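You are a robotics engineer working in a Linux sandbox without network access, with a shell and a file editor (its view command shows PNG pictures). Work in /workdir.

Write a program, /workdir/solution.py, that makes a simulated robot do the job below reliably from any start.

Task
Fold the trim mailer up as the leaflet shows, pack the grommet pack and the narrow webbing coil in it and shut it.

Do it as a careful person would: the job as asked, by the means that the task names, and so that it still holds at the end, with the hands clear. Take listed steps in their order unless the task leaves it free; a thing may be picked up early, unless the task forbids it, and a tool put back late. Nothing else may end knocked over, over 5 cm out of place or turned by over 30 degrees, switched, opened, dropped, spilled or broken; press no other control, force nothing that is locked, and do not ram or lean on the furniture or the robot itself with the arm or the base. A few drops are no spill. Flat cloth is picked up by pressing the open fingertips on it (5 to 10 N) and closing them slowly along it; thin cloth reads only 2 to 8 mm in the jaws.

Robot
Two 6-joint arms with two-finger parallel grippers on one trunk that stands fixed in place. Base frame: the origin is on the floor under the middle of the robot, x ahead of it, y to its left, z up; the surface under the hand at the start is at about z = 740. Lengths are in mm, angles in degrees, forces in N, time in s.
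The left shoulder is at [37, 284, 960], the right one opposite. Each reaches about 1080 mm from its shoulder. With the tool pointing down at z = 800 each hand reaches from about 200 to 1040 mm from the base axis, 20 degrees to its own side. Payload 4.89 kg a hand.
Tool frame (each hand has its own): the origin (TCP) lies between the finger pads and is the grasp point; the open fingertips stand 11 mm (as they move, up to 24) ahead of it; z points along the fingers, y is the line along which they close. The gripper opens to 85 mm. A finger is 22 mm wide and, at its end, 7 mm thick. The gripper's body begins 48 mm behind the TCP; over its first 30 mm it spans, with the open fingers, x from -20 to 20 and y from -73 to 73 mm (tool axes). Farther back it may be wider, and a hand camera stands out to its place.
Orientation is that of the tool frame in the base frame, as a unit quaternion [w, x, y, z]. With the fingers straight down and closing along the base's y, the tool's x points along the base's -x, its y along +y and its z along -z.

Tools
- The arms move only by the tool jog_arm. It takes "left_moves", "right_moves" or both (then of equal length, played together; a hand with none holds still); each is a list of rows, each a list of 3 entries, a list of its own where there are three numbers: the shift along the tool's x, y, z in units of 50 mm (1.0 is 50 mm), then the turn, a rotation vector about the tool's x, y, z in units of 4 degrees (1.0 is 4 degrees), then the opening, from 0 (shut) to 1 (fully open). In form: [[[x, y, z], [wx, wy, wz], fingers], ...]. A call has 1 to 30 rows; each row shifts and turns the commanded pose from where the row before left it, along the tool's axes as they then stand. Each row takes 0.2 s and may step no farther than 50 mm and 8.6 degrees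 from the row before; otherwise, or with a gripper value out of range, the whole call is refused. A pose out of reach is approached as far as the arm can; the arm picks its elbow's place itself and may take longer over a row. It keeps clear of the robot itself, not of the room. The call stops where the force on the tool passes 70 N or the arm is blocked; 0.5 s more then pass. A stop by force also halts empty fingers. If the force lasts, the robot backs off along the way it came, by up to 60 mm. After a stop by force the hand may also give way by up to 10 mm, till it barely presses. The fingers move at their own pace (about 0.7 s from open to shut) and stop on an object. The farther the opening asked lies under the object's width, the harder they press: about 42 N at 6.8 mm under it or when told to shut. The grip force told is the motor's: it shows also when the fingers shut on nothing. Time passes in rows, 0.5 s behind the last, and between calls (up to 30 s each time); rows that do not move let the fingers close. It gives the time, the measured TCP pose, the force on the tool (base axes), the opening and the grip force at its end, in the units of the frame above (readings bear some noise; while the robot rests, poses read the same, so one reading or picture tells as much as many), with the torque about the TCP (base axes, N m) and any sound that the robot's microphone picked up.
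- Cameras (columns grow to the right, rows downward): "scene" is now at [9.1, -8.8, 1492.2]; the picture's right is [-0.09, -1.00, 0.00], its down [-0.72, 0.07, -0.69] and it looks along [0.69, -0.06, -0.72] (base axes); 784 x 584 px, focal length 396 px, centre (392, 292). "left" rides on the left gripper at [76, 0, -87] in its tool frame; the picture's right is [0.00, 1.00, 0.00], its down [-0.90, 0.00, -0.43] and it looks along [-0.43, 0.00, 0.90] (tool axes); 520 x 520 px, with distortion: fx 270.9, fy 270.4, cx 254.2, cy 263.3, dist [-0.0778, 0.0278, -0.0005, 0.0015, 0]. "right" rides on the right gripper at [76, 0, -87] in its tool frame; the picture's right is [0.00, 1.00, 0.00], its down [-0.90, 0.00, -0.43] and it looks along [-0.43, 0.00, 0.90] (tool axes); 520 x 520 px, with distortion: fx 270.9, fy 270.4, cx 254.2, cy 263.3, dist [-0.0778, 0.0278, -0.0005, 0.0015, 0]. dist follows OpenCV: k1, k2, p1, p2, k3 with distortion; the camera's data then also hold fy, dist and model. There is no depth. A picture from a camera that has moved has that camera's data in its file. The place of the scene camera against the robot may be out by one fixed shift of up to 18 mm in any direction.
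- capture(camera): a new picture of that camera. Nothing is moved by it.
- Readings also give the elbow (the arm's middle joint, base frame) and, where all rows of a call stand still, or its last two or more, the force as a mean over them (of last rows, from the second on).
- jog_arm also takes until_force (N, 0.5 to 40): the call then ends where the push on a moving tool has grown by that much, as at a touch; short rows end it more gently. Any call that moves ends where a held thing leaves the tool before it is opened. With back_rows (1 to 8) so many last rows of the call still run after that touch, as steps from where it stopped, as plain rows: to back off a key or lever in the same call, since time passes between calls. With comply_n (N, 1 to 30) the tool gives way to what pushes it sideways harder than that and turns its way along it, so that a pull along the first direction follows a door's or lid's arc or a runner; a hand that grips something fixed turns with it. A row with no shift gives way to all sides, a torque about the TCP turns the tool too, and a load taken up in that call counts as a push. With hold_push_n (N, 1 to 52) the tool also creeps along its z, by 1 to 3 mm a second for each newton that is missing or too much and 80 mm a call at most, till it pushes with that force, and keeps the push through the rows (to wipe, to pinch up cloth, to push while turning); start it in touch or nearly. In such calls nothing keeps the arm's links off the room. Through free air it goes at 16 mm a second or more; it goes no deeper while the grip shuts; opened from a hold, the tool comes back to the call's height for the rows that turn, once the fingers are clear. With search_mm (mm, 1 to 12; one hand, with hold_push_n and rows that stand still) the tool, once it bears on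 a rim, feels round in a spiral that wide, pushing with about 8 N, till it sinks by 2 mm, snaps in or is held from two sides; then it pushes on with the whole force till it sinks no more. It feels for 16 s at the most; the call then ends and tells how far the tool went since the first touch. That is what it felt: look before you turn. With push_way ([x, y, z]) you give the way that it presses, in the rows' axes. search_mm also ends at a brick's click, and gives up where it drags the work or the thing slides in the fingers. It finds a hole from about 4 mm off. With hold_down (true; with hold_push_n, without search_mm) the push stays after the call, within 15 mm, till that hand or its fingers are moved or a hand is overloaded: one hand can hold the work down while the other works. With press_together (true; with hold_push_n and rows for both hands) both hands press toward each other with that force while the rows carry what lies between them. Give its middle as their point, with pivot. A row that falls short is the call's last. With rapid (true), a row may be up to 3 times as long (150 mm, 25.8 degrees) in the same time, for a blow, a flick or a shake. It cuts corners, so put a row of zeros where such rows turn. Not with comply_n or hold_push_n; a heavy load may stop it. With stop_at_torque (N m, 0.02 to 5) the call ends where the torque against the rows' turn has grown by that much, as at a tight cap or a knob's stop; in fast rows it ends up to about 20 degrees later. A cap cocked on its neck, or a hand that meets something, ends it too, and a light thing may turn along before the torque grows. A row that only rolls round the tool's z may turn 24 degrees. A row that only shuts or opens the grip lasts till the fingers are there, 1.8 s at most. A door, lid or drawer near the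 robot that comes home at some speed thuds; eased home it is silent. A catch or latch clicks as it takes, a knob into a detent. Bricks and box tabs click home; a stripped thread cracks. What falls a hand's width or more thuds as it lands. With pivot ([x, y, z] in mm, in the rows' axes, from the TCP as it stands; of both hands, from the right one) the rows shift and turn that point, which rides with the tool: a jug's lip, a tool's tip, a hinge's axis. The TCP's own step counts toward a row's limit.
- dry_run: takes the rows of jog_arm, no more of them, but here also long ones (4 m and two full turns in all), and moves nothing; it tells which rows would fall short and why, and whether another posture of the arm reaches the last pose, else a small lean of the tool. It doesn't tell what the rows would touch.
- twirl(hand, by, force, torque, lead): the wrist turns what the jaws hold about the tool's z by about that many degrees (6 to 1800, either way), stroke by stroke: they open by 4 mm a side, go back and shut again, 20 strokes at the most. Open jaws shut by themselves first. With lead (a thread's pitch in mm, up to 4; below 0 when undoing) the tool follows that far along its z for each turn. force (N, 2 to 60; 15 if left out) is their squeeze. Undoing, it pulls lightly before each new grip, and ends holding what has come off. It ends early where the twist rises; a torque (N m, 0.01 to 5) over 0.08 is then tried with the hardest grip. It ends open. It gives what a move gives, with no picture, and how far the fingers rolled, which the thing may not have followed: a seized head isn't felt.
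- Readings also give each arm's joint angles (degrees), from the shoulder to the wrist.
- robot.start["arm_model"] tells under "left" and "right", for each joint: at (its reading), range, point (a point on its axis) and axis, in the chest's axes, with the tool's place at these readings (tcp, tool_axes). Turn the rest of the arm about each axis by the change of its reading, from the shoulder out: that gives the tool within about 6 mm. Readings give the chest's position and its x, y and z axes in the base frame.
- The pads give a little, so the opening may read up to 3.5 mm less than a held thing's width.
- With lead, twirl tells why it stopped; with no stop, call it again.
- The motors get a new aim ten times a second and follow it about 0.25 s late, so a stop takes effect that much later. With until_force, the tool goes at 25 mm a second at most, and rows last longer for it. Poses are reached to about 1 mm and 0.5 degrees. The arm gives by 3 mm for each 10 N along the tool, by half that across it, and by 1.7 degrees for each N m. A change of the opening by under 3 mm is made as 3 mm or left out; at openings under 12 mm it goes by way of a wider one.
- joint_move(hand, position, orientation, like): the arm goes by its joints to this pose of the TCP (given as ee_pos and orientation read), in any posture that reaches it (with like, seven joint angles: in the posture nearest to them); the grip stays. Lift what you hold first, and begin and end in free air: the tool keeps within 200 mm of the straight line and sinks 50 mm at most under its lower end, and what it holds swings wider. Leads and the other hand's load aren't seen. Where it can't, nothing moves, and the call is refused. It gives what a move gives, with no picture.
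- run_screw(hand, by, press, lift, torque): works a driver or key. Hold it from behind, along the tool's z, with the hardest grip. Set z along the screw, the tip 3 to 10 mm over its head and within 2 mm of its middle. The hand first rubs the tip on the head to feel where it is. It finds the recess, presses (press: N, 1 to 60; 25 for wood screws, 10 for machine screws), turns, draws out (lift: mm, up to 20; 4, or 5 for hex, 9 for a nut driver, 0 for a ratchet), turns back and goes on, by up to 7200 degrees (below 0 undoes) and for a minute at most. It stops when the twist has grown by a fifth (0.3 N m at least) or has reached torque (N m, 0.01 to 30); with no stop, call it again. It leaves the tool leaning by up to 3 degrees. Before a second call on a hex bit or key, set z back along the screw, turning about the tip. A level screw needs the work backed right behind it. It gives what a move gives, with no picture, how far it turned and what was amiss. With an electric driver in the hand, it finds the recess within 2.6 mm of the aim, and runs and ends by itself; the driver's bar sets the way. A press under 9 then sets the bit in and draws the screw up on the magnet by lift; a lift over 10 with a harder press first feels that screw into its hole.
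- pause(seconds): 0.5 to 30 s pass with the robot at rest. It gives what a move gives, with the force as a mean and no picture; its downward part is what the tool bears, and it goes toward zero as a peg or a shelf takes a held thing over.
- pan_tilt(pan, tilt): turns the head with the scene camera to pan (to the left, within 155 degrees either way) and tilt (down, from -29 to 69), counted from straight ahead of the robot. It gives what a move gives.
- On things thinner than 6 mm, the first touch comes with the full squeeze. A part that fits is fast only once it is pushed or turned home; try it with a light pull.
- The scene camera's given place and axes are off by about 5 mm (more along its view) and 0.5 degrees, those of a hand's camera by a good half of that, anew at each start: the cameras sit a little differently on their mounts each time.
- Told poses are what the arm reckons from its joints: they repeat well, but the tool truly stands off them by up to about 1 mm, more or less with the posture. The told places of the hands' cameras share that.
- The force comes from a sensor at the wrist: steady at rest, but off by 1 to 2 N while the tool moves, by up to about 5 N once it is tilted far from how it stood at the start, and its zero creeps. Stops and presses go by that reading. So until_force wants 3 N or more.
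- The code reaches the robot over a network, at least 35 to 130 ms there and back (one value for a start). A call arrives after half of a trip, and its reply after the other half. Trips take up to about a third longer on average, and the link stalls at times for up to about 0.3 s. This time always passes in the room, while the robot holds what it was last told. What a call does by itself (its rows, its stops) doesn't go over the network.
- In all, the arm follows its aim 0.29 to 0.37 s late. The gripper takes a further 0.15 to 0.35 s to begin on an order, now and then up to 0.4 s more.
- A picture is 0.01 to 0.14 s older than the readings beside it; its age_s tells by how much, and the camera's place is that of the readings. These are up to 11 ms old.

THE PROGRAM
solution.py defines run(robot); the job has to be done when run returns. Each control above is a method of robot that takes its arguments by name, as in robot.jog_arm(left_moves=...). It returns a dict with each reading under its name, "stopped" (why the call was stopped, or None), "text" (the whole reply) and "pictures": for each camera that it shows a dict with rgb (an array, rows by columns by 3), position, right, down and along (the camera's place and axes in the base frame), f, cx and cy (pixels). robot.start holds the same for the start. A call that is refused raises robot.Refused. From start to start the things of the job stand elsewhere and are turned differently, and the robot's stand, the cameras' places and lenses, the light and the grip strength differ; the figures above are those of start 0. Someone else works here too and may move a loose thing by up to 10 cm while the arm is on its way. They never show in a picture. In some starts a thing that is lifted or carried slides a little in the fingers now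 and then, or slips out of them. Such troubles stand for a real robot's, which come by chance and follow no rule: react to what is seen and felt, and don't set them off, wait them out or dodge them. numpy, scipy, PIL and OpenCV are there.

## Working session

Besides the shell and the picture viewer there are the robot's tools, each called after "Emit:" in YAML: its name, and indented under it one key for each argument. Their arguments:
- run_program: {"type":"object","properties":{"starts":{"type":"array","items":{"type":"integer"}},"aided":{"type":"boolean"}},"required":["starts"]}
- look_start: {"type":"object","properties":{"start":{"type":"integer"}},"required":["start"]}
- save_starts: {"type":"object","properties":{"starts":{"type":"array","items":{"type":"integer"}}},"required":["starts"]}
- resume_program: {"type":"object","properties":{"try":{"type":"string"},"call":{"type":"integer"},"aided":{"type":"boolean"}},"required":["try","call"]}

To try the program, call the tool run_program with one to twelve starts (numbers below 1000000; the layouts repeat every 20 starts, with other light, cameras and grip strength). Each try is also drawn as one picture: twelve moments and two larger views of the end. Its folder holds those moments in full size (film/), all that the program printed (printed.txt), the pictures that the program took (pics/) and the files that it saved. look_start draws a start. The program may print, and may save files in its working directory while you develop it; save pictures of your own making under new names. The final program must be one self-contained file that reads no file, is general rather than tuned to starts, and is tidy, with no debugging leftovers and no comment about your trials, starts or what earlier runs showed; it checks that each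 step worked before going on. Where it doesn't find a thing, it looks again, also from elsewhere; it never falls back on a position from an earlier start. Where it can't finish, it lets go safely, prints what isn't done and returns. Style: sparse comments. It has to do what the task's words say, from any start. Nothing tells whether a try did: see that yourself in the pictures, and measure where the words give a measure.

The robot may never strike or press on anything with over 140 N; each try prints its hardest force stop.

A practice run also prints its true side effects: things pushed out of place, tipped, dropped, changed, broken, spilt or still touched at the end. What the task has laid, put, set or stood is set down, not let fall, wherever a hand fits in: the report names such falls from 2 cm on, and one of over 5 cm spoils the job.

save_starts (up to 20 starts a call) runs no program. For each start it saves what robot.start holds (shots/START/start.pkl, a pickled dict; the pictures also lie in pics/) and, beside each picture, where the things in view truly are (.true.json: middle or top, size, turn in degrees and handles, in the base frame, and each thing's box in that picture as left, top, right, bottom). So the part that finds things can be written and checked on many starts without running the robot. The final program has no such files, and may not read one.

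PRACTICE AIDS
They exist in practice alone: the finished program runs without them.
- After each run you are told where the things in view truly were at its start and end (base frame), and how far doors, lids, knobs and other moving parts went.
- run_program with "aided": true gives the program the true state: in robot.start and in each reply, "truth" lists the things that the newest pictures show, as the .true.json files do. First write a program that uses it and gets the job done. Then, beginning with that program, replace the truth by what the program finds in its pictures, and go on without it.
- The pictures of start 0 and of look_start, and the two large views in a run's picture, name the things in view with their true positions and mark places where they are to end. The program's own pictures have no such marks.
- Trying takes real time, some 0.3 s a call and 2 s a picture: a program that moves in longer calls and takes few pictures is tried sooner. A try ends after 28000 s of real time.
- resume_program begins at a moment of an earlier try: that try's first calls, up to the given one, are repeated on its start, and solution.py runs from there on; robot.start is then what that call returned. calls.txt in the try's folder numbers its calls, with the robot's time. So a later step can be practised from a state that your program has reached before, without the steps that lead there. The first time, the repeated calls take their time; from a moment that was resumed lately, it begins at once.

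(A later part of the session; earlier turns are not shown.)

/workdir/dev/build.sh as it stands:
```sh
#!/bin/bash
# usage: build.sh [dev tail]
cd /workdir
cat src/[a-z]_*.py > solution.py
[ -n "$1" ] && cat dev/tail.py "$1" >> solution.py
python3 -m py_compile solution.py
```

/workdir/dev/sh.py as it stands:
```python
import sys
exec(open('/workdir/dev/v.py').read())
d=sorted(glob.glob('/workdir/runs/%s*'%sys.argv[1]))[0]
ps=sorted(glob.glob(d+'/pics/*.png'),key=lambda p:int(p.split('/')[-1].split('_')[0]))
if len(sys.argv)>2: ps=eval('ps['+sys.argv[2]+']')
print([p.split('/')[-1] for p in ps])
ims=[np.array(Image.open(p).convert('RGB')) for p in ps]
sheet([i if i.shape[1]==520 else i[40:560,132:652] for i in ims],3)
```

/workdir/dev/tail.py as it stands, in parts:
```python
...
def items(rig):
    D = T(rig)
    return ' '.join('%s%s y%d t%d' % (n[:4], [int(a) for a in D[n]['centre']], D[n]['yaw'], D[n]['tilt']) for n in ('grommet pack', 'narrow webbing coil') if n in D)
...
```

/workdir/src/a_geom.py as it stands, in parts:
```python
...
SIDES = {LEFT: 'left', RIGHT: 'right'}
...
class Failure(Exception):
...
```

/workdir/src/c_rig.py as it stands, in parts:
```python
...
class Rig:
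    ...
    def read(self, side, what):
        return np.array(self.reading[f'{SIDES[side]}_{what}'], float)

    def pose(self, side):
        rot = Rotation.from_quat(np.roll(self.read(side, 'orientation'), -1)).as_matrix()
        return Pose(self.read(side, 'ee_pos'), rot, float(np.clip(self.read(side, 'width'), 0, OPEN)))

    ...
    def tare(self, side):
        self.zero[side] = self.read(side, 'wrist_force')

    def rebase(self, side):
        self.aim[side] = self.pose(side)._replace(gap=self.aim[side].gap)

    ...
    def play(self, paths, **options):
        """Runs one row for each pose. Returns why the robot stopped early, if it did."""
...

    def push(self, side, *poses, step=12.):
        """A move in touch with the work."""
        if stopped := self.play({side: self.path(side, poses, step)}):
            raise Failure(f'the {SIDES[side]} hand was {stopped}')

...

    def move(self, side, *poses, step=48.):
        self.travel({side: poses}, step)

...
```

Emit:
resume_program:
  try: "042_start29"
  call: 159
  aided: true

```text
start 29: the program ran to its end; ended at 581 s after 171 calls; force stops 0; side effects: none; picture: runs/045_start29/film.png
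truly, at the start (base frame, mm): trim mailer middle [756.0, 97.0, 741.0], turned 140.0 degrees; grommet pack middle [970.0, -309.0, 748.0], turned -40.0 degrees; trim mailer inside top [753.0, 94.0, 743.0], turned 140.0 degrees; narrow webbing coil middle [902.0, 260.0, 748.0], turned -57.0 degrees; trim mailer right front ear middle [723.0, 236.0, 741.0], turned to -0.0 degrees (shut 90.0, open 0.0); trim mailer right inner wall middle [614.0, 218.0, 741.0], turned to 0.0 degrees (shut 90.0, open 0.0); trim mailer right wall top middle [638.0, 198.0, 741.0], turned to 0.0 degrees (shut 90.0, open 0.0); trim mailer right outer wall middle [663.0, 177.0, 741.0], turned to -0.0 degrees (shut 90.0, open 0.0); trim mailer front wall middle [811.0, 162.0, 741.0], turned to 0.0 degrees (shut 90.0, open 0.0); trim mailer right back ear middle [614.0, 108.0, 741.0], turned to 0.0 degrees (shut 90.0, open 0.0); trim mailer left lid wing middle [724.0, -99.0, 741.0], turned to 0.0 degrees (shut 90.0, open 0.0); trim mailer tuck flap middle [594.0, -93.0, 741.0], turned to -0.0 degrees (shut 90.0, open 0.0); trim mailer back wall middle [700.0, 32.0, 741.0], turned to -0.0 degrees (shut 90.0, open 0.0); trim mailer lid middle [646.0, -32.0, 741.0], turned to -0.0 degrees (shut 90.0, open 0.0); trim mailer left back ear middle [789.0, -41.0, 741.0], turned to 0.0 degrees (shut 90.0, open 0.0); trim mailer right lid wing middle [567.0, 35.0, 741.0], turned to 0.0 degrees (shut 90.0, open 0.0)
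truly, at the end (base frame, mm): trim mailer middle [654.0, 3.0, 741.0], turned -88.0 degrees; trim mailer right wall top middle [658.0, -88.0, 799.0], turned to 91.6 degrees (shut 90.0, open 0.0); trim mailer left wall top middle [651.0, 93.0, 799.0], turned to 91.7 degrees (shut 90.0, open 0.0); trim mailer right outer wall middle [658.0, -91.0, 771.0], turned to 89.5 degrees (shut 90.0, open 0.0); trim mailer left outer wall middle [651.0, 96.0, 771.0], turned to 89.5 degrees (shut 90.0, open 0.0); trim mailer right lid wing middle [657.0, -79.0, 779.0], turned to 89.7 degrees (shut 90.0, open 0.0); trim mailer left lid wing middle [651.0, 85.0, 779.0], turned to 88.8 degrees (shut 90.0, open 0.0); trim mailer right inner wall middle [658.0, -84.0, 771.0], turned to 87.7 degrees (shut 90.0, open 0.0); trim mailer left inner wall middle [651.0, 89.0, 771.0], turned to 87.6 degrees (shut 90.0, open 0.0); trim mailer lid middle [655.0, 3.0, 800.0], turned to 88.1 degrees (shut 90.0, open 0.0); trim mailer tuck flap middle [601.0, 1.0, 775.0], turned to 91.5 degrees (shut 90.0, open 0.0); trim mailer front wall middle [598.0, 1.0, 770.0], turned to 89.2 degrees (shut 90.0, open 0.0); trim mailer back wall middle [710.0, 5.0, 771.0], turned to 91.2 degrees (shut 90.0, open 0.0)
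truly, parts that move: trim mailer right front ear turns from 90 (shut) to 0 (open) degrees: -0 at the start, -0 to 90.3 on the way, 89.5 at the end; trim mailer right inner wall turns from 90 (shut) to 0 (open) degrees: 0 at the start, 0 to 109 on the way, 87.7 at the end; trim mailer right wall top turns from 90 (shut) to 0 (open) degrees: 0 at the start, 0 to 99.4 on the way, 91.6 at the end; trim mailer right outer wall turns from 90 (shut) to 0 (open) degrees: -0 at the start, -0 to 90.5 on the way, 89.5 at the end; trim mailer front wall turns from 90 (shut) to 0 (open) degrees: 0 at the start, 0 to 89.6 on the way, 89.2 at the end; trim mailer right back ear turns from 90 (shut) to 0 (open) degrees: 0 at the start, 0 to 90.3 on the way, 89.5 at the end; trim mailer left lid wing turns from 90 (shut) to 0 (open) degrees: 0 at the start, 0 to 151.9 on the way, 88.8 at the end; trim mailer tuck flap turns from 90 (shut) to 0 (open) degrees: -0 at the start, -0.7 to 117.8 on the way, 91.5 at the end
t=92 RBe=90 Ri=88 Ro=90 Rt=92 | 651,2 y-88 | L(0,0,0) R(0,0,0)   
501.0 DONE fold the left wing | LBe=90 Li=87 Llidwg=87 Lo=90 Lt=92 RBe=90 Ri=88 Ro=90 Rt=92 | 651,2 y-88 | L(0,0,0) R(0,0,0)   
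508.0 tuck taken 2.9 | B=90 F=90 LBe=90 Li=87 Llidwg=87 Lo=90 Lt=92 Ro=90 Rt=92 | 651,2 y-88 | L(-0,0,0) R(-0,0,0) [-24.7  60.7 183.7]  
517.2 wing | B=90 F=90 LBe=90 Llidwg=87 Lt=92 lid=-2 RBe=90 Ri=88 Rlidwg=157 Ro=90 Rt=92 | 652,2 y-87 | L(-1,1,0) R(1,-2,1) [ 50.4  34.2 126.7]  
527.0 fit [653.4   2.4] -87.0 {'lid': 3} 386 [0.0, 0.4] | LBe=90 Li=87 Llidwg=87 Lo=90 Lt=92 RBe=90 Ri=88 Rlidwg=90 Ro=90 Rt=92 | 653,2 y-87 | L(0,0,0) R(1,1,0)   
527.0 relief ('wing', 1) 0.81 | LBe=90 Li=87 Llidwg=87 Lo=90 Lt=92 RBe=90 Ri=88 Rlidwg=90 Ro=90 Rt=92 | 653,2 y-87 | L(0,0,0) R(1,1,0)   
527.0 DONE fold the right wing | LBe=90 Li=87 Llidwg=87 Lo=90 Lt=92 RBe=90 Ri=88 Rlidwg=90 Ro=90 Rt=92 | 653,2 y-87 | L(0,0,0) R(1,1,0)   
530.7 hover 0.6 | B=90 F=90 Llidwg=87 Lo=90 Lt=92 RBe=90 Ri=88 Rlidwg=90 Ro=90 Rt=92 | 653,2 y-87 | L(0,0,0) R(0,0,0)   
537.2 held | B=90 F=90 Li=87 Llidwg=87 Lt=92 RBe=90 Ri=88 Rlidwg=90 Ro=90 Rt=92 | 653,2 y-87 | L(-0,-0,0) R(1,-2,16) [97.   9.1 47.6]  
542.7 tuck taken 3.1 | B=90 F=90 LBe=90 Llidwg=87 Lt=92 lid=-2 RBe=90 Ri=88 Rlidwg=90 Ro=90 Rt=92 | 653,2 y-87 | L(1,-1,-0) R(0,-1,17) [-24.2  61.8 184.8]  
550.2 tuck bent | B=88 F=90 LBe=90 Llidwg=87 Lt=92 lid=-4 RBe=90 Ri=88 Rlidwg=90 Ro=90 Rt=92 tuck=71 | 654,3 y-87 | L(1,-2,0) R(-0,1,17) [-25.   56.4 176. ]  
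566.9 steered 40.3 | B=89 F=90 Li=87 Llidwg=88 Lt=92 lid=70 RBe=90 Ri=88 Rlidwg=90 Ro=90 Rt=92 tuck=118 | 654,3 y-88 | L(-0,-3,2) R(0,-0,17) [ -0.2 -22.4  76.9]  
568.7 freed | B=91 F=89 Li=88 Llidwg=88 Lt=92 lid=74 RBe=90 Ri=88 Rlidwg=90 Ro=90 Rt=92 tuck=101 | 654,3 y-88 | L(1,2,2) R(0,-0,17) [  0.3 -32.2  75.1]  
573.5 down 4 | B=91 F=89 Li=88 Llidwg=89 Lt=92 lid=88 RBe=90 Ri=88 Rlidwg=90 Ro=90 Rt=92 tuck=92 | 654,3 y-88 | L(-0,1,4) R(0,-1,16) [  0.2 -34.3  68.6]  
580.6 fit [654.5   3. ] -87.5 {} 291 [0.0, 0.5] | LBe=90 Li=88 Llidwg=89 Lo=90 Lt=92 lid=88 RBe=90 Ri=88 Rlidwg=90 Ro=90 Rt=92 tuck=92 | 654,3 y-88 | L(-0,-0,-0) R(0,0,0)   
580.6 lid [0.5, 0.5, 4.3, 12.3] | LBe=90 Li=88 Llidwg=89 Lo=90 Lt=92 lid=88 RBe=90 Ri=88 Rlidwg=90 Ro=90 Rt=92 tuck=92 | 654,3 y-88 | L(-0,-0,-0) R(0,0,0)   
580.6 DONE shut the lid | LBe=90 Li=88 Llidwg=89 Lo=90 Lt=92 lid=88 RBe=90 Ri=88 Rlidwg=90 Ro=90 Rt=92 tuck=92 | 654,3 y-88 | L(-0,-0,-0) R(0,0,0)   
grom[662, -36, 751] y-87 t0 narr[657, 43, 751] y-44 t0
```

```bash
cd /workdir; head -62 runs/045_start29/printed.txt | sed -E 's/ ?[LR][BF]e=(89|90|91)//g; s/\| [0-9]+,-?[0-9]+ y/| y/' | cut -c1-200
```

```text
{Article(name='grommet pack', width=52.0, length=80.0, height=17.0): <<run_path>.Frame object at 0x7f0d1649a060>, Article(name='webbing coil', width=56.0, length=56.0, height=16.0): None}
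298.9 rock 1 9.1 0 | B=83 F=84 Li=110 Lo=90 Lt=70 | y-89 | L(-7,-1,3) R(1,-4,32) [-88.8  -4.9  25.1]  
300.9 rock -3 9.6 0 | B=83 F=84 Li=108 Lo=90 Lt=72 | y-89 | L(1,3,3) R(1,-4,33) [-88.6  -4.9  25. ]  
301.8 rock -6 11.2 0 | B=83 F=84 Li=104 Lo=90 Lt=76 | y-89 | L(-3,-2,2) R(1,-4,32) [-89.2  -5.   24.9]  
302.8 rock -9 12.7 2 | B=83 F=84 Li=100 Lo=90 Lt=80 | y-89 | L(-8,-5,6) R(0,-3,32) [-90.4  -5.   24.7] ['heard: click, click'] 
310.0 top | B=88 F=88 Li=100 Lo=90 Lt=80 | y-89 | L(-0,0,0) R(0,-4,33) [-87.9  -5.4  62.5]  stopped in row 6 (left hand): the force on the too
314.3 seated 2 | B=88 F=88 Li=87 Lo=90 Lt=94 | y-89 | L(-1,-0,30) R(-0,-3,32) [-86.3  -5.1  60.4]  
322.0 fit [593.8   1.6] -88.7 {'lid': 1} 150 [0.1, 0.3] | Li=87 Lo=90 Lt=92 | y-89 | L(-0,-0,-0) R(0,0,0)   
324.8 hover 1.5 | B=88 F=88 Li=87 Lo=90 Lt=92 | y-89 | L(0,0,0) R(-0,-0,-1)   
332.8 held | B=88 F=88 Li=87 Lo=90 Lt=92 | y-89 | L(-5,-6,33) R(-0,-0,-0) [-3.9 10.2  7.5]  
339.0 side 92 | B=88 F=88 Li=87 Lo=90 Lt=92 Ro=90 | y-88 | L(-3,-4,33) R(7,-3,-2) [104.5 -45.5  41.1]  
349.9 roll 100 | B=88 F=88 Li=87 Lo=90 Lt=92 Ri=11 Ro=90 Rt=88 | y-88 | L(-2,-3,32) R(-1,-2,3) [72.8 -3.7 39. ]  
353.2 roll 150 | B=88 F=88 Li=87 Lo=90 Lt=92 Ri=50 Ro=90 Rt=99 | y-88 | L(-2,-3,32) R(3,2,0) [81.8 -3.8 26.4]  
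Trying to roll the right wall: the right hand was stopped in row 2 (right hand): the held thing left the tool; the commanded pose is now the measured one.
361.8 fit [594.7   1.9] -88.0 {'lid': 1} 109 [1.7, 11.5] | Li=87 Lo=90 Lt=92 Ri=30 Ro=51 Rt=56 | y-88 | L(0,0,0) R(0,0,0)   
361.8 fit [594.4   2. ] -87.9 {('inner', 1): 44, ('outer', 1): 52, ('top', 1): 48, 'lid': 1} 133 [0.1, 0.0] | Li=87 Lo=90 Lt=92 Ri=30 Ro=51 Rt=56 | y-88 | L(0,0,0) R(0,0,0)   
361.8 fit [594.4   2. ] -87.9 {('inner', 1): 44, ('outer', 1): 52, ('top', 1): 48, 'lid': 1} 134 [0.1, 0.0] | Li=87 Lo=90 Lt=92 Ri=30 Ro=51 Rt=56 | y-88 | L(0,0,0) R(0,0,0)   
361.8 fit [594.2   1.9] -88.0 {('inner', 1): 42, ('outer', 1): 52, ('top', 1): 48, 'lid': 1} 134 [0.1, 0.0] | Li=87 Lo=90 Lt=92 Ri=30 Ro=51 Rt=56 | y-88 | L(0,0,0) R(0,0,0)   
366.7 hover 29.4 | B=88 F=88 Li=87 Lo=90 Lt=92 Ri=30 | y-88 | L(0,0,0) R(-0,-0,0)   
373.8 held | B=88 F=88 Li=87 Lo=90 Lt=92 Ri=30 Ro=51 | y-88 | L(-5,-6,33) R(-0,-0,0) [-3.7 11.8  7.5]  
377.8 roll 100 | B=88 F=88 Li=87 Lo=90 Lt=92 Ri=34 Ro=90 Rt=68 | y-88 | L(-4,-5,32) R(2,-0,-0) [72.8 -4.4 40.2]  
381.1 roll 150 | B=88 F=88 Li=87 Lo=90 Lt=92 Ri=50 Ro=90 Rt=98 | y-88 | L(-4,-5,33) R(3,3,-1) [81.3 -4.4 26.4]  
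385.8 rock 1 17.2 2 | B=88 F=88 Li=87 Lo=90 Lt=92 Ri=89 Ro=90 Rt=78 | y-88 | L(-4,-4,32) R(10,0,4) [86.7 -4.3 26.3]  
386.7 rock 4 14.0 2 | B=88 F=88 Li=87 Lo=90 Lt=92 Ri=100 Ro=90 Rt=72 | y-88 | L(-5,-4,33) R(8,2,2) [88.  -4.6 26.5]  
388.4 rock 7 12.5 2 | B=88 F=88 Li=87 Lo=90 Lt=92 Ri=106 Ro=90 Rt=70 | y-88 | L(-4,-4,33) R(4,2,4) [89.4 -4.3 26.5]  
391.0 rock -3 9.6 2 | B=88 F=88 Li=87 Lo=90 Lt=92 Ri=107 Ro=90 Rt=73 | y-88 | L(-4,-5,33) R(8,3,1) [90.9 -4.3 25.9]  
392.0 rock -6 11.2 2 | B=88 F=88 Li=87 Lo=90 Lt=92 Ri=104 Ro=90 Rt=77 | y-88 | L(-5,-4,33) R(11,1,4) [91.4 -4.3 25.9]  
392.9 rock -9 12.7 4 | B=88 F=88 Li=87 Lo=90 Lt=92 Ri=100 Ro=90 Rt=80 | y-88 | L(-5,-4,32) R(18,1,6) [92.3 -4.3 25.6] ['heard: click, click'] 
401.0 top | B=89 F=89 Li=87 Lo=90 Lt=92 Ri=99 Ro=90 Rt=80 | y-88 | L(-4,-4,33) R(-0,1,1) [88.4 -5.1 62. ]  stopped in row 7 (right hand): the force on the to
405.3 seated 4 | B=89 F=89 Li=87 Lo=90 Lt=92 Ri=86 Ro=90 Rt=94 | y-88 | L(-3,-2,32) R(1,-2,31) [87.4 -5.3 59.9]  
412.7 fit [596.    1.5] -87.9 {'lid': 3} 164 [0.0, 0.1] | Li=87 Lo=90 Lt=92 Ri=86 Ro=90 Rt=93 | y-88 | L(0,0,0) R(0,0,0)   
412.7 DONE roll the right wall | Li=87 Lo=90 Lt=92 Ri=86 Ro=90 Rt=93 | y-88 | L(0,0,0) R(0,0,0)   
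424.7 fit [648.8   2.4] -87.7 {'lid': 3} 358 [0.0, 0.4] | Li=87 Lo=90 Lt=92 Ri=88 Ro=90 Rt=92 | y-88 | L(0,0,0) R(0,-0,0)   
424.7 DONE set the box back | Li=87 Lo=90 Lt=92 Ri=88 Ro=90 Rt=92 | y-88 | L(0,0,0) R(0,-0,0)   
427.9 over grommet pack [ 970.  -307.   739.4] (array([ 970. , -309. ,  739.4]), 140) | B=89 F=89 Li=87 Lo=90 Lt=92 Rt=92 | y-88 | L(0,0,0) R(0,0,0) [347.4 272.6 108.5]  
432.2 down False | B=89 F=89 Li=87 Lo=90 Lt=92 Ri=88 Rt=92 | y-88 | L(0,1,0) R(0,-0,0) [328.  305.9  15.9]  
435.5 carried 52.8 | B=89 F=89 Li=87 Lo=90 Lt=92 Ri=88 Rt=92 | y-88 | L(0,0,0) R(0,0,0) [325.6 309.   32. ]  
440.3 carried 52.8 | B=89 F=89 Li=87 Lo=90 Lt=92 Ri=88 Ro=90 Rt=92 | y-88 | L(0,1,0) R(0,0,0) [38.8  4.  41.2]  
443.2 set 52.8 | B=89 F=89 Li=87 Lo=90 Lt=92 Ri=88 Ro=90 Rt=92 | y-88 | L(0,0,0) R(-0,-1,1) [39.2  4.2 13.9]  stopped in row 12 (right hand): the force on the t
449.7 fit [649.    2.7] -87.7 {'lid': 3} 346 [0.0, 0.2] | F=89 Li=87 Lo=90 Lt=92 Ri=88 Ro=90 Rt=92 | y-88 | L(1,0,-0) R(0,0,0)   
449.7 packed [40. 24.] | F=89 Li=87 Lo=90 Lt=92 Ri=88 Ro=90 Rt=92 | y-88 | L(1,0,-0) R(0,0,0)   
449.7 DONE pack the grommet pack | F=89 Li=87 Lo=90 Lt=92 Ri=88 Ro=90 Rt=92 | y-88 | L(1,0,-0) R(0,0,0)   
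453.3 over webbing coil [902.  261.  739.4] (array([902. , 259. , 739.4]), 0) | F=89 Lo=90 Lt=92 Ri=88 Ro=90 Rt=92 | y-88 | L(0,0,0) R(-0,1,-0) [-256.3  230.1  112.3]  
457.4 down False | B=89 F=89 Lo=90 Ri=88 Ro=90 Rt=92 | y-88 | L(-0,-0,0) R(-0,0,-0) [-247.1  260.2   14.9]  
460.8 carried 54.3 | B=89 F=89 Lo=90 Ri=88 Ro=90 Rt=92 | y-88 | L(0,0,0) R(-1,-0,-0) [-246.4  263.1   30.2]  
465.2 carried 54.3 | B=89 F=89 Li=87 Lo=90 Lt=92 Ri=88 Ro=90 Rt=92 | y-88 | L(0,0,0) R(-0,1,-1) [-38.    3.4  41.3]  
468.1 set 54.3 | B=89 F=89 Li=87 Lo=90 Lt=92 Ri=88 Ro=90 Rt=92 | y-88 | L(-1,1,0) R(-1,1,-0) [-38.2   3.9  14.9]  stopped in row 11 (left hand): the force on the to
474.3 fit [649.    2.6] -87.7 {'lid': 3} 353 [0.0, 0.3] | F=89 Li=87 Lo=90 Lt=92 Ri=88 Ro=90 Rt=92 | y-88 | L(0,0,0) R(-0,0,-0)   
474.3 packed [-32.   0.] | F=89 Li=87 Lo=90 Lt=92 Ri=88 Ro=90 Rt=92 | y-88 | L(0,0,0) R(-0,0,-0)   
474.3 DONE pack the webbing coil | F=89 Li=87 Lo=90 Lt=92 Ri=88 Ro=90 Rt=92 | y-88 | L(0,0,0) R(-0,0,-0)   
482.0 tuck taken 2.9 | B=89 F=89 Lo=90 Lt=92 lid=-2 Ri=88 Ro=90 Rt=92 | y-88 | L(1,0,0) R(0,1,-0) [ 24.3  62.6 185.6]  
491.2 wing | B=90 F=89 Li=87 Llidwg=152 Lo=90 Lt=92 lid=-2 Rt=92 | y-88 | L(-1,-1,-1) R(2,1,0) [-50.9  33.2 126.9]  
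501.0 fit [651.7   2.1] -87.2 {'lid': 2} 373 [0.0, 0.7] | Li=87 Llidwg=87 Lo=90 Lt=92 Ri=88 Ro=90 Rt=92 | y-88 | L(0,0,0) R(0,0,0)   
501.0 relief ('wing', -1) 0.79 | Li=87 Llidwg=87 Lo=90 Lt=92 Ri=88 Ro=90 Rt=92 | y-88 | L(0,0,0) R(0,0,0)   
501.0 DONE fold the left wing | Li=87 Llidwg=87 Lo=90 Lt=92 Ri=88 Ro=90 Rt=92 | y-88 | L(0,0,0) R(0,0,0)   
508.0 tuck taken 2.9 | B=90 F=90 Li=87 Llidwg=87 Lo=90 Lt=92 Ro=90 Rt=92 | y-88 | L(-0,0,0) R(-0,0,0) [-24.7  60.7 183.7]  
517.2 wing | B=90 F=90 Llidwg=87 Lt=92 lid=-2 Ri=88 Rlidwg=157 Ro=90 Rt=92 | y-87 | L(-1,1,0) R(1,-2,1) [ 50.4  34.2 126.7]  
527.0 fit [653.4   2.4] -87.0 {'lid': 3} 386 [0.0, 0.4] | Li=87 Llidwg=87 Lo=90 Lt=92 Ri=88 Rlidwg=90 Ro=90 Rt=92 | y-87 | L(0,0,0) R(1,1,0)   
527.0 relief ('wing', 1) 0.81 | Li=87 Llidwg=87 Lo=90 Lt=92 Ri=88 Rlidwg=90 Ro=90 Rt=92 | y-87 | L(0,0,0) R(1,1,0)   
527.0 DONE fold the right wing | Li=87 Llidwg=87 Lo=90 Lt=92 Ri=88 Rlidwg=90 Ro=90 Rt=92 | y-87 | L(0,0,0) R(1,1,0)   
530.7 hover 0.6 | B=90 F=90 Llidwg=87 Lo=90 Lt=92 Ri=88 Rlidwg=90 Ro=90 Rt=92 | y-87 | L(0,0,0) R(0,0,0)   
537.2 held | B=90 F=90 Li=87 Llidwg=87 Lt=92 Ri=88 Rlidwg=90 Ro=90 Rt=92 | y-87 | L(-0,-0,0) R(1,-2,16) [97.   9.1 47.6]  
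```

View /workdir/runs/045_start29/film.png

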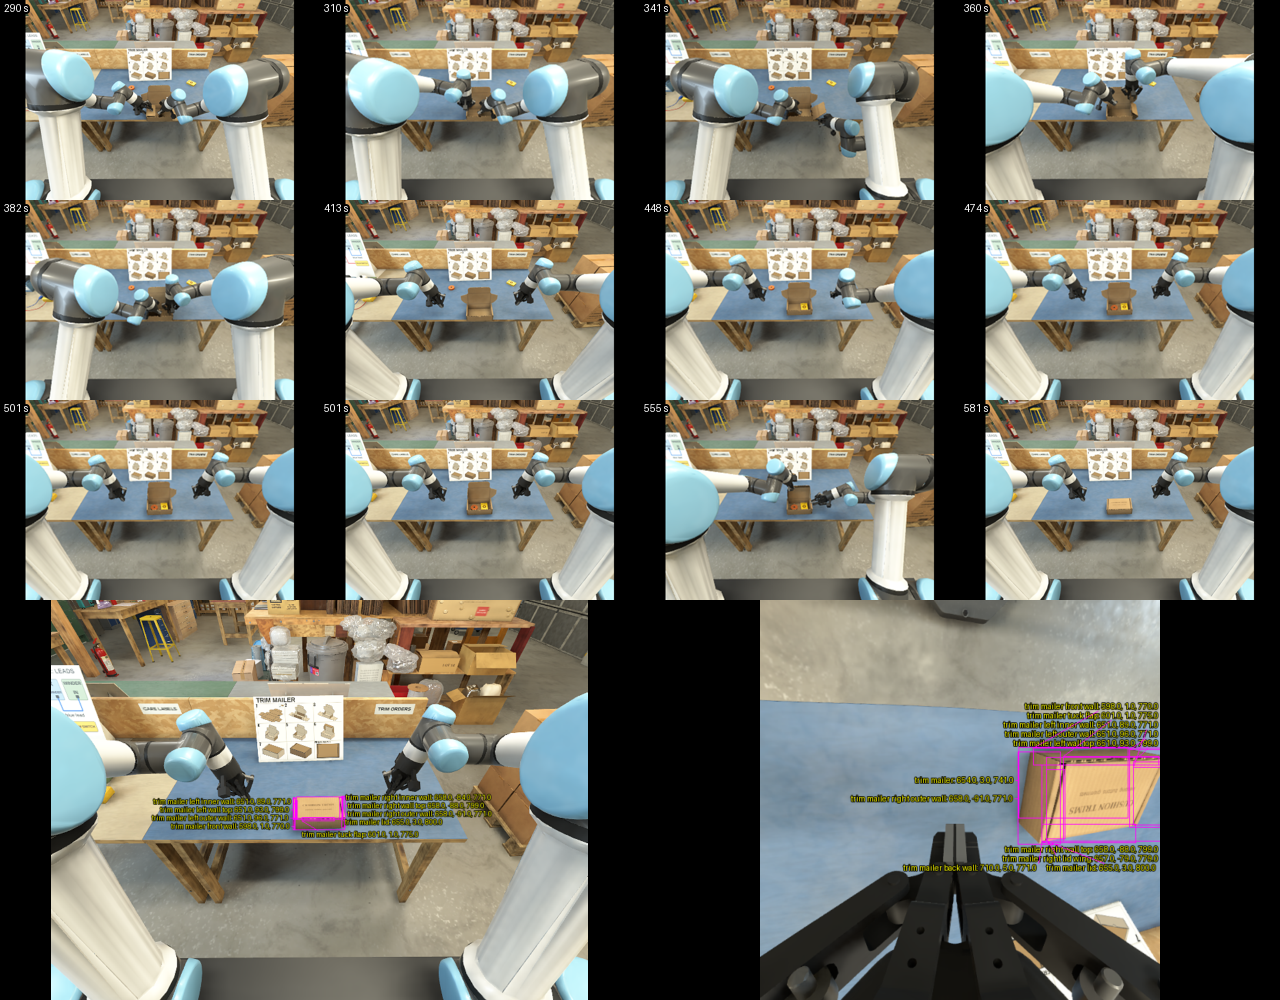

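```bash
cd /workdir && python3 - <<'E'
s = open('src/c_rig.py').read()
a, b = s.index('    def push(self'), s.index('    def move(self')
s = s[:a] + '''    def follow(self, goals, step):
        """Runs through the poses; card that slips out from between the fingers is no reason to stop."""
        for _ in range(4):
            paths = {side: self.path(side, poses, step) for side, poses in goals.items()}
            stopped = self.play(paths)
            if not stopped:
                return
            if 'left the tool' not in stopped:
                break
            print('resumed after', stopped[:40])  # dev
            goals = {side: path[np.argmin([np.linalg.norm(pose.tcp - self.aim[side].tcp) for pose in path]):]
                     for side, path in paths.items()}
        raise Failure(stopped)

    def push(self, side, *poses, step=12.):
        """A move in touch with the work."""
        self.follow({side: poses}, step)

    def travel(self, goals, step=48.):
        """A move of one hand or both through free air."""
        self.follow(goals, step)
        for side, poses in goals.items():
            self.rebase(side)
            self.tare(side)
            if np.linalg.norm(self.aim[side].tcp - poses[-1].tcp) > 20:
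                raise Failure(f'the {SIDES[side]} hand did not get where it was sent')

''' + s[b:]
open('src/c_rig.py', 'w').write(s)
E
cat > dev/full.py <<'E'

_run = run
def run(robot):
    _run(robot)
E
cat > dev/pr.sh <<'E'
#!/bin/bash
# pr.sh RUN [grep pattern]
sed -E 's/ ?[LR][BF]e=(88|89|90|91|92)//g; s/ ?[LR][iot]=(8[6-9]|9[0-4])//g; s/\| ([0-9]+),(-?[0-9]+) y/| \1,\2 y/; s/stopped in row [0-9]+ \(.*/STOP/; s/ [LR]\(-?[01],-?[01],-?[01]\)//g' /workdir/runs/$1*/printed.txt | grep -E "${2:-.}" | cut -c1-190
E
chmod +x dev/pr.sh; dev/build.sh dev/full.py
```

```text
(no output)
```

Emit:
run_program:
  starts: [15]
  aided: true

```text
start 15: the program ran to its end; ended at 596 s after 340 calls; force stops 0; side effects: none; picture: runs/046_start15/film.png
truly, at the start (base frame, mm): trim mailer middle [809.0, -31.0, 741.0], turned 98.0 degrees; grommet pack middle [773.0, -346.0, 748.0], turned -116.0 degrees; trim mailer inside top [805.0, -32.0, 743.0], turned 98.0 degrees; narrow webbing coil middle [906.0, 212.0, 748.0], turned 126.0 degrees; trim mailer left lid wing middle [654.0, -156.0, 741.0], turned to 0.0 degrees (shut 90.0, open 0.0); trim mailer right lid wing middle [626.0, 48.0, 741.0], turned to 0.0 degrees (shut 90.0, open 0.0); trim mailer tuck flap middle [562.0, -65.0, 741.0], turned to -0.0 degrees (shut 90.0, open 0.0); trim mailer left back ear middle [741.0, -156.0, 741.0], turned to 0.0 degrees (shut 90.0, open 0.0); trim mailer right back ear middle [710.0, 71.0, 741.0], turned to 0.0 degrees (shut 90.0, open 0.0); trim mailer lid middle [641.0, -54.0, 741.0], turned to -0.0 degrees (shut 90.0, open 0.0); trim mailer right inner wall middle [784.0, 154.0, 741.0], turned to 0.0 degrees (shut 90.0, open 0.0);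 trim mailer left inner wall middle [834.0, -216.0, 741.0], turned to 0.0 degrees (shut 90.0, open 0.0); trim mailer right wall top middle [788.0, 122.0, 741.0], turned to 0.0 degrees (shut 90.0, open 0.0); trim mailer left wall top middle [830.0, -185.0, 741.0], turned to 0.0 degrees (shut 90.0, open 0.0); trim mailer left outer wall middle [825.0, -153.0, 741.0], turned to -0.0 degrees (shut 90.0, open 0.0); trim mailer back wall middle [724.0, -43.0, 741.0], turned to -0.0 degrees (shut 90.0, open 0.0)
truly, at the end (base frame, mm): trim mailer middle [656.0, 1.0, 741.0], turned -89.0 degrees; trim mailer right wall top middle [657.0, -89.0, 799.0], turned to 92.5 degrees (shut 90.0, open 0.0); trim mailer left wall top middle [654.0, 92.0, 799.0], turned to 92.0 degrees (shut 90.0, open 0.0); trim mailer right outer wall middle [657.0, -92.0, 771.0], turned to 89.5 degrees (shut 90.0, open 0.0); trim mailer left outer wall middle [654.0, 95.0, 771.0], turned to 89.5 degrees (shut 90.0, open 0.0); trim mailer right lid wing middle [656.0, -81.0, 778.0], turned to 88.9 degrees (shut 90.0, open 0.0); trim mailer left lid wing middle [654.0, 84.0, 778.0], turned to 88.9 degrees (shut 90.0, open 0.0); trim mailer right inner wall middle [657.0, -85.0, 771.0], turned to 86.8 degrees (shut 90.0, open 0.0); trim mailer left inner wall middle [654.0, 88.0, 771.0], turned to 87.2 degrees (shut 90.0, open 0.0); trim mailer lid middle [656.0, 1.0, 799.0], turned to 89.1 degrees (shut 90.0, open 0.0); trim mailer tuck flap middle [602.0, 1.0, 773.0], turned to 90.5 degrees (shut 90.0, open 0.0); trim mailer front wall middle [599.0, 1.0, 770.0], turned to 89.2 degrees (shut 90.0, open 0.0); trim mailer back wall middle [711.0, 2.0, 771.0], turned to 91.2 degrees (shut 90.0,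 open 0.0)
truly, parts that move: trim mailer left lid wing turns from 90 (shut) to 0 (open) degrees: 0 at the start, 0 to 152.8 on the way, 88.9 at the end; trim mailer right lid wing turns from 90 (shut) to 0 (open) degrees: 0 at the start, 0 to 152.2 on the way, 88.9 at the end; trim mailer tuck flap turns from 90 (shut) to 0 (open) degrees: -0 at the start, -0.7 to 114.4 on the way, 90.5 at the end; trim mailer left back ear turns from 90 (shut) to 0 (open) degrees: 0 at the start, -5.1 to 157.5 on the way, 89.5 at the end; trim mailer right back ear turns from 90 (shut) to 0 (open) degrees: 0 at the start, -12.9 to 153.8 on the way, 89.5 at the end; trim mailer lid turns from 90 (shut) to 0 (open) degrees: -0 at the start, -3.8 to 89.1 on the way, 89.1 at the end; trim mailer right inner wall turns from 90 (shut) to 0 (open) degrees: 0 at the start, 0 to 110.3 on the way, 86.8 at the end; trim mailer left inner wall turns from 90 (shut) to 0 (open) degrees: 0 at the start, 0 to 110 on the way, 87.2 at the end
| LBe=90 Li=87 Llidwg=87 Lo=90 Lt=92 RBe=90 Ri=87 Ro=90 Rt=92 | 650,1 y-89 | L(-1,-0,0) R(0,0,0)   
516.6 DONE fold the left wing | LBe=90 Li=87 Llidwg=87 Lo=90 Lt=92 RBe=90 Ri=87 Ro=90 Rt=92 | 650,1 y-89 | L(-1,-0,0) R(0,0,0)   
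523.5 tuck taken 2.8 | B=90 F=90 LBe=90 Li=87 Llidwg=87 Lo=90 Lt=92 lid=-2 Ro=90 Rt=92 | 650,1 y-88 t1 | L(0,-0,0) R(0,-0,-0) [-25.7  63.6 184.1]  
532.6 wing | B=90 F=90 LBe=90 Llidwg=87 Lt=92 lid=-2 RBe=90 Ri=87 Rlidwg=152 Ro=90 Rt=92 | 652,1 y-88 | L(-2,1,-0) R(-0,-2,1) [ 51.3  34.9 127. ]  
543.1 fit [652.6   1. ] -88.4 {'lid': 3} 373 [0.7, 0.2] | LBe=90 Li=87 Llidwg=87 Lo=90 Lt=92 RBe=90 Ri=87 Rlidwg=87 Ro=90 Rt=92 | 653,1 y-88 | L(0,0,0) R(-0,-0,-0)   
543.1 relief ('wing', 1) 0.87 | LBe=90 Li=87 Llidwg=87 Lo=90 Lt=92 RBe=90 Ri=87 Rlidwg=87 Ro=90 Rt=92 | 653,1 y-88 | L(0,0,0) R(-0,-0,-0)   
543.1 DONE fold the right wing | LBe=90 Li=87 Llidwg=87 Lo=90 Lt=92 RBe=90 Ri=87 Rlidwg=87 Ro=90 Rt=92 | 653,1 y-88 | L(0,0,0) R(-0,-0,-0)   
546.4 hover 3.5 | B=90 F=90 Llidwg=87 Lo=90 Lt=92 RBe=90 Ri=87 Rlidwg=87 Ro=90 Rt=92 | 653,1 y-88 | L(1,0,-0) R(0,0,0)   
553.0 held | B=90 F=90 Li=87 Llidwg=87 Lt=92 RBe=90 Ri=87 Rlidwg=87 Ro=90 Rt=92 | 653,1 y-88 | L(0,0,-0) R(3,-4,15) [97.1  7.8 47.4]  
559.6 tuck taken 3.2 | B=90 F=90 LBe=90 Llidwg=87 Lt=92 lid=-2 RBe=90 Ri=87 Rlidwg=87 Ro=90 Rt=92 | 653,1 y-88 | L(0,-0,2) R(2,-2,14) [-23.9  62.3 185.4]  
566.7 tuck bent | B=88 F=90 LBe=90 Llidwg=87 Lt=92 lid=-4 RBe=90 Ri=87 Rlidwg=87 Ro=90 Rt=92 tuck=71 | 654,2 y-88 | L(-1,-1,5) R(1,1,15) [-25.1  56.9 176. ]  
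582.4 steered 40.4 | B=88 F=90 Li=87 Llidwg=88 Lt=92 lid=76 RBe=90 Ri=87 Rlidwg=88 Ro=90 Rt=92 tuck=113 | 656,2 y-89 | L(-2,-6,2) R(-0,2,15) [  0.2 -22.7  75.5]  
584.1 freed | B=91 F=90 Li=87 Llidwg=88 Lt=92 lid=75 RBe=90 Ri=87 Rlidwg=88 Ro=90 Rt=92 tuck=100 | 656,2 y-89 | L(-1,2,2) R(-0,1,15) [  0.1 -31.7  74.7]  
588.8 down 4 | B=91 F=89 Li=87 Llidwg=89 Lt=92 lid=89 RBe=90 Ri=87 Rlidwg=89 Ro=90 Rt=92 tuck=90 | 656,2 y-89 | L(-1,-0,3) R(-0,2,15) [ -0.1 -33.7  67.6]  
595.8 fit [654.5   1.9] -89.3 {} 317 [0.8, 0.2] | LBe=90 Li=87 Llidwg=89 Lo=90 Lt=92 lid=89 RBe=90 Ri=87 Rlidwg=89 Ro=90 Rt=92 tuck=90 | 656,1 y-89 | L(-1,-0,0) R(0,0,0)   
595.8 lid [0.8, 0.8, 2.7, 9.9] | LBe=90 Li=87 Llidwg=89 Lo=90 Lt=92 lid=89 RBe=90 Ri=87 Rlidwg=89 Ro=90 Rt=92 tuck=90 | 656,1 y-89 | L(-1,-0,0) R(0,0,0)   
595.8 DONE shut the lid | LBe=90 Li=87 Llidwg=89 Lo=90 Lt=92 lid=89 RBe=90 Ri=87 Rlidwg=89 Ro=90 Rt=92 tuck=90 | 656,1 y-89 | L(-1,-0,0) R(0,0,0)
```

```bash
cd /workdir; dev/pr.sh 046 | grep -v DONE | head -100
```

```text
 13.4 surveyed [808.1 -30.8 740. ] 97.6 816 1.2 |  | 809,-31 y98 |   
STATE job.box = Frame([808.1, -30.8, 740.0], 97.63); job.bench = Frame([553.4, 0.0, 740.0], -89.62); job.level = {} ; job.rig.mounts.update({'left': vec(*[2.11, -2.62, 3.81, -0.33, 0.13, 0.0
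 18.6 over grommet pack [ 769. -349.  740.] (array([ 772., -344.,  740.]), 64) |  | 809,-31 y98 | [-290.7  108.5  111.7]  
 22.8 down False |  | 809,-31 y98 | [-303.9   80.1   16.6]  
 26.3 carried 52.0 |  | 809,-31 y98 | [-305.9   77.3   32.8]  
 27.8 carried 52.0 |  | 809,-31 y98 | [-336.4   27.6   27.7]  
 30.2 set 52.0 |  | 809,-31 y98 | [-336.8   27.5    7.9]  STOP
 36.9 surveyed [808.  -30.5 740. ] 97.6 421 1.3 |  | 809,-31 y98 |   
 53.7 surveyed [686.3   1.7 739.7] -176.8 383 6.7 |  | 687,1 y-177 |   
 71.7 surveyed [681.5  11.4 739.7] -125.4 791 0.0 |  | 682,11 y-125 |   
 86.9 surveyed [662.5   8.  739.7] -104.6 841 0.0 |  | 663,7 y-105 |   
101.1 surveyed [636.2   1.1 739.7] -90.7 756 0.9 |  | 637,1 y-91 |   
104.5 fit [635.4   1.1] -90.7 {} 286 [0.0, 0.0] |  | 637,1 y-91 |   
108.5 hover 2.6 |  | 637,1 y-91 |   
115.0 held |  | 637,1 y-91 | L(-3,-3,32) [ 10.3 -39.7  12. ]  
121.6 edge [ 1.7 -0.7 -0. ] |  | 637,0 y-91 | L(-3,-3,33) R(0,3,2) [102.  180.6   7.8]  STOP
122.5 pry 0 1.3 2.6 |  | 637,0 y-91 | L(-3,-3,33) R(2,4,2) [101.8 180.4   8.1]  
123.6 pry 2 2.1 4.5 |  | 637,0 y-91 | L(-3,-3,33) R(2,5,-0) [101.6 180.1  11.8]  
124.7 pry 4 2.6 5.3 | B=2 lid=2 Rlidwg=2 | 637,0 y-91 | L(-3,-3,33) R(2,6,-0) [101.4 179.5  18.7]  
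125.9 pry 8 2.8 6.0 | B=4 lid=4 Rlidwg=3 | 637,0 y-91 | L(-3,-3,33) R(2,6,-0) [101.4 178.6  28.1]  
127.0 pry 13 3.1 5.7 | B=7 lid=7 Rlidwg=5 | 637,0 y-91 | L(-3,-3,33) R(1,6,-0) [101.5 175.5  40.6]  
128.1 pry 20 3.3 5.7 | B=12 lid=11 Rlidwg=6 | 637,0 y-91 | L(-3,-3,33) R(2,5,0) [101.5 170.4  58.4]  
129.3 pry 30 3.3 5.5 | B=19 lid=14 Rlidwg=7 | 637,0 y-91 | L(-3,-3,32) R(2,4,0) [101.6 159.7  81.1]  
130.6 pry 45 3.1 4.0 | B=33 lid=14 Rlidwg=7 | 637,0 y-91 | L(-3,-2,33) R(2,5,2) [101.5 136.5 112.8]  
132.5 pried | B=11 | 637,0 y-91 | L(-3,-3,33)   
136.5 swung 60 | B=51 F=2 lid=10 Rlidwg=4 | 637,0 y-91 t2 | L(-3,-3,33) R(-0,2,-1) [113.3 101.3 133.6]  
140.9 swung 136 | B=131 lid=8 Rlidwg=5 | 637,0 y-91 | L(-2,-2,32) [113.6 -63.7 107.9]  
144.5 swung 60 | B=65 Rlidwg=2 | 637,0 y-91 | L(-2,-2,33) [113.3  97.5 125.5]  
150.0 behind | B=65 Rlidwg=2 | 637,0 y-91 | L(-0,-2,32) [71.3 99.  25.3]  
162.3 waited | B=142 RBe=-13 | 637,0 y-91 | L(-0,-4,33) R(-1,8,7) [72.7 24.7 35.8]  
173.0 fit [635.6   0.6] -91.1 {'lid': 4, 'back': 81} 152 [0.5, 0.1] | LBe=-5 | 637,0 y-91 |   
176.6 hover 0.7 | B=83 LBe=-5 | 637,0 y-91 |   
183.7 held | B=83 LBe=-5 | 637,0 y-91 | L(-4,-7,32) [-45.4  13.    3.9]  
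194.2 swung 136 | B=83 F=129 LBe=-5 | 638,-1 y-91 | L(-3,-4,31) R(-0,-2,3) [ 35.6 -11.3  45.9]  
195.6 swung 146 | B=83 F=137 LBe=-5 LFe=-4 RFe=-4 | 638,-1 y-91 | L(-3,-3,31) R(1,-5,6) [35.5 -7.3 41.4]  
204.2 waited | B=83 F=138 LBe=-5 LFe=-6 RFe=-6 | 639,-1 y-91 | L(-3,-3,30) R(1,-4,5)   
207.8 swung 70 | B=83 F=81 LBe=-5 | 639,-1 y-91 | L(-3,-3,31) [ 36.  -56.6  51.9]  
212.3 fit [638.4  -1.2] -91.0 {'front': 76, 'lid': 2, 'back': 83} 266 [0.1] | B=83 F=81 LBe=-5 | 639,-1 y-91 | L(-3,-3,31)   
223.0 ear | B=78 F=81 LBe=-5 RBe=154 | 639,-1 y-91 | L(-2,-3,31) [57.  32.8 16. ]  
226.9 fit [638.4  -1.8] -90.9 {'front': 77, 'lid': -1, 'back': 80} 275 [0.3] | B=78 F=81 LBe=-5 | 639,-1 y-91 | L(-2,-2,30)   
226.9 relief ('back ear', 1) 1.0 | B=78 F=81 LBe=-5 | 639,-1 y-91 | L(-2,-2,30)   
236.8 ear | B=78 F=78 LBe=-5 RFe=159 | 639,-1 y-91 | L(-2,-2,30) [ 58.4 -33.2  18.9]  
240.3 fit [637.8  -1.5] -90.8 {'front': 77, 'lid': 0, 'back': 79} 247 [0.4] | B=78 F=76 LBe=-5 | 639,-1 y-91 | L(-3,-2,30)   
240.3 relief ('front ear', 1) 1.0 | B=78 F=76 LBe=-5 | 639,-1 y-91 | L(-3,-2,30)   
254.4 fit [588.9   0.9] -88.9 {'front': 77, 'lid': -9, 'back': 76} 121 [0.4, 0.2] | LBe=-5 | 590,0 y-89 |   
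258.2 hover 5.1 | B=76 F=75 LBe=-5 | 590,0 y-89 |   
265.0 held | B=76 F=75 LBe=-5 | 590,0 y-89 | R(4,-5,31) [ 4.5 12.1  7.4]  
274.8 ear | B=75 F=75 LBe=157 | 590,1 y-89 | L(-1,-2,1) R(4,-5,31) [-57.  37.  19.]  
278.6 fit [587.4   2.2] -89.3 {'front': 77, 'lid': -14, 'back': 76} 62 [0.0] | B=75 F=75 | 590,1 y-89 | R(4,-4,30)   
278.6 relief ('back ear', -1) 1.0 | B=75 F=75 | 590,1 y-89 | R(4,-4,30)   
288.1 ear | B=75 F=77 LFe=160 | 590,1 y-89 | R(3,-4,31) [-58.5 -33.7  19.4]  
291.5 fit [587.7   2.4] -89.4 {'front': 77, 'lid': -16, 'back': 76} 62 [0.0] | B=75 F=77 | 590,1 y-89 | R(4,-4,31)   
291.5 relief ('front ear', -1) 1.0 | B=75 F=77 | 590,1 y-89 | R(4,-4,31)   
312.6 fit [589.2   2.6] -88.9 {'front': 85, 'lid': -2, 'back': 86} 67 [0.0] | B=83 F=82 | 590,1 y-89 | R(2,-3,30)   
319.6 side 92 | B=83 F=82 | 591,1 y-89 | L(-1,-0,-2) R(2,-3,30) [-104.1  -45.9   41.9]  
330.1 roll 100 | B=83 F=82 LFe=93 Li=22 Lt=77 | 591,1 y-89 | L(-1,1,2) R(1,-2,30) [-72.2  -4.5  40.5]  
333.5 roll 150 | B=84 F=84 Li=63 | 591,1 y-89 | L(0,0,2) R(1,-3,30) [-80.8  -4.4  27.1]  
338.8 rock 1 14.0 0 | B=83 F=82 Li=101 Lt=72 | 591,1 y-89 | L(-4,-0,3) R(1,-3,30) [-86.8  -4.6  24.6]  
340.6 rock 4 10.4 0 | B=83 F=82 Li=110 Lt=69 | 591,1 y-89 | L(-2,0,2) R(1,-2,30) [-88.4  -4.5  25. ]  
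342.7 rock -3 10.0 0 | B=83 F=83 Li=106 Lt=74 | 591,2 y-89 | L(-1,-4,0) R(1,-3,30) [-89.   -4.5  24.5]  
343.6 rock -6 11.6 0 | B=83 F=83 Li=102 Lt=78 | 591,2 y-89 | L(-3,0,1) R(1,-3,30) [-89.9  -4.5  24.3]  
344.5 rock -9 13.6 2 | B=83 F=83 Li=101 Lt=79 | 591,2 y-89 | L(-9,-4,2) R(2,-3,30) [-90.4  -4.4  24.3] ['heard: click, click'] 
351.4 top | B=88 F=88 Li=100 Lt=79 | 591,2 y-89 | R(1,-2,30) [-87.9  -5.4  62.6]  STOP
355.4 seated 2 | B=88 F=88 | 591,2 y-89 | L(-0,-0,28) R(0,-1,29) [-86.6  -4.9  60.2]  
364.4 fit [589.6   1.6] -89.3 {'lid': 1} 152 [0.1, 0.2] | | 591,1 y-89 |   
367.6 hover 0.0 | B=88 F=88 | 591,1 y-89 |   
375.4 held | B=88 F=88 | 591,1 y-89 | L(-5,-6,33) [-4.4 10.5  7.3]  
381.5 side 92 | B=88 F=88 | 592,1 y-89 | L(-3,-3,33) R(4,-2,-2) [104.4 -46.1  41.3]  
392.0 roll 100 | B=88 F=88 Ri=12 | 592,0 y-89 | L(-1,-2,32) R(-0,-0,2) [72.7 -3.6 40.3]  
395.4 roll 150 | B=88 F=88 Ri=48 Rt=99 | 592,0 y-89 | L(-1,-2,33) R(-0,3,1) [81.6 -3.2 27.7]  
398.9 rock 1 19.6 2 | B=88 F=88 Ri=78 | 592,0 y-89 | L(-2,-2,32) R(8,3,5) [86.2 -3.1 25.9]  
400.5 rock 4 16.8 2 | B=88 F=88 Rt=79 | 592,0 y-89 | L(-2,-3,33) R(6,5,2) [87.5 -3.2 26.2]  
401.4 rock 7 14.8 2 | B=88 F=88 Ri=97 Rt=74 | 592,1 y-89 | L(-2,-2,32) R(5,3,2) [88.8 -3.  26.4]  
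407.5 rock 1 10.4 2 | B=88 F=88 Ri=110 Rt=68 | 592,1 y-89 | L(-2,-1,32) R(12,1,2) [90.4 -3.2 23.9]  
409.4 rock -3 10.0 2 | B=88 F=88 Ri=108 Rt=72 | 592,1 y-89 | L(-2,-2,33) R(4,4,0) [91.  -3.2 23.7]  
410.3 rock -6 12.0 2 | B=88 F=88 Ri=102 Rt=79 | 593,1 y-89 | L(-3,-2,32) R(8,3,1) [91.6 -3.2 23.5]  
411.2 rock -9 13.6 4 | B=88 F=88 Ri=101 Rt=80 | 593,1 y-89 | L(-2,-2,32) R(15,1,3) [92.5 -3.1 23.6] ['heard: click, click'] 
418.8 top | B=89 F=89 Ri=100 Rt=80 | 593,1 y-89 | L(-2,-1,32) [88.1 -5.  62.3]  STOP
422.9 seated 4 | B=89 F=89 Rt=95 | 593,1 y-89 | L(-1,-0,31) R(-2,-0,29) [87.5 -4.6 60.2]  
430.1 fit [592.4   1.2] -88.3 {'lid': 4} 153 [0.9, 0.2] | | 592,0 y-89 |   
440.4 fit [648.1   2.2] -88.6 {'lid': 4} 351 [0.4, 0.1] | | 648,2 y-89 |   
444.2 over grommet pack [ 825.9 -368.2  740. ] (array([ 826. , -367. ,  739.7]), 90) | B=89 F=89 | 648,2 y-89 | [373.5 134.9 112.5]  
448.4 down False | B=89 F=89 | 648,2 y-89 | [372.9 164.6  17.1]  
451.7 carried 52.0 | B=89 F=89 | 648,2 y-89 | [373.  167.7  32.3]  
455.9 carried 52.0 | B=89 F=89 | 648,2 y-89 | [36.5  3.  41.3]  
458.6 set 52.0 | B=89 F=89 | 649,2 y-89 | [36.6  3.4 16.7]  STOP
466.1 fit [648.4   2.1] -88.6 {'lid': 4} 357 [0.5, 0.1] | F=89 | 649,2 y-89 |   
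466.1 packed [ 32. -12.] | F=89 | 649,2 y-89 |   
469.5 over webbing coil [908.  214.  739.7] (array([906. , 211. , 739.7]), 0) | | 649,2 y-89 | [-215.3  230.2  110.2]  
473.4 down False | F=89 | 649,2 y-89 | [-204.1  259.9   16. ]  
476.7 carried 55.2 | F=89 | 649,2 y-89 | [-202.7  262.6   33.1]  
481.4 carried 55.2 | B=89 F=89 | 649,2 y-89 | [-36.9   5.3  42.1]  
484.2 set 54.8 | B=89 F=89 | 649,2 y-89 | L(-0,-0,2) [-37.1   5.4  15.8]  STOP
490.3 fit [648.2   2.1] -88.6 {'lid': 3} 355 [0.3, 0.1] | F=89 | 649,2 y-89 |   
490.3 packed [-27.  -2.] | F=89 | 649,2 y-89 |   
497.9 tuck taken 2.8 | B=89 F=89 | 649,2 y-89 | [ 25.7  62.1 185.4]  
507.0 wing | B=90 F=89 Llidwg=153 lid=-2 | 649,1 y-89 | L(-2,-2,-0) R(2,-0,1) [-50.8  33.2 126.6]  
516.6 fit [649.7   1.5] -88.6 {'lid': 3} 365 [0.2, 0.0] | Llidwg=87 | 650,1 y-89 |   
516.6 relief ('wing', -1) 0.76 | Llidwg=87 | 650,1 y-89 |   
523.5 tuck taken 2.8 | B=90 F=90 Llidwg=87 lid=-2 | 650,1 y-88 t1 | [-25.7  63.6 184.1]  
```

```bash
cd /workdir && grep -n capture runs/045_start29/calls.txt | head -12; grep -n " 35[0-9]\.[0-9] s" runs/045_start29/calls.txt; python3 dev/sh.py 045 '7:13'
```

```text
3:3 3.4 s capture
5:5 8.3 s capture
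6:6 8.4 s capture
8:8 13.9 s capture
9:9 14.0 s capture
11:11 18.9 s capture
12:12 19.0 s capture
18:18 30.2 s capture
19:19 30.3 s capture
21:21 35.7 s capture
22:22 35.9 s capture
26:26 43.0 s capture
197:197 353.2 s jog_arm
198:198 355.7 s jog_arm
199:199 358.1 s jog_arm
200:200 359.9 s jog_arm
['241_scene.png', '243_left.png', '276_left.png', '277_right.png', '278_scene.png', '285_left.png']
```

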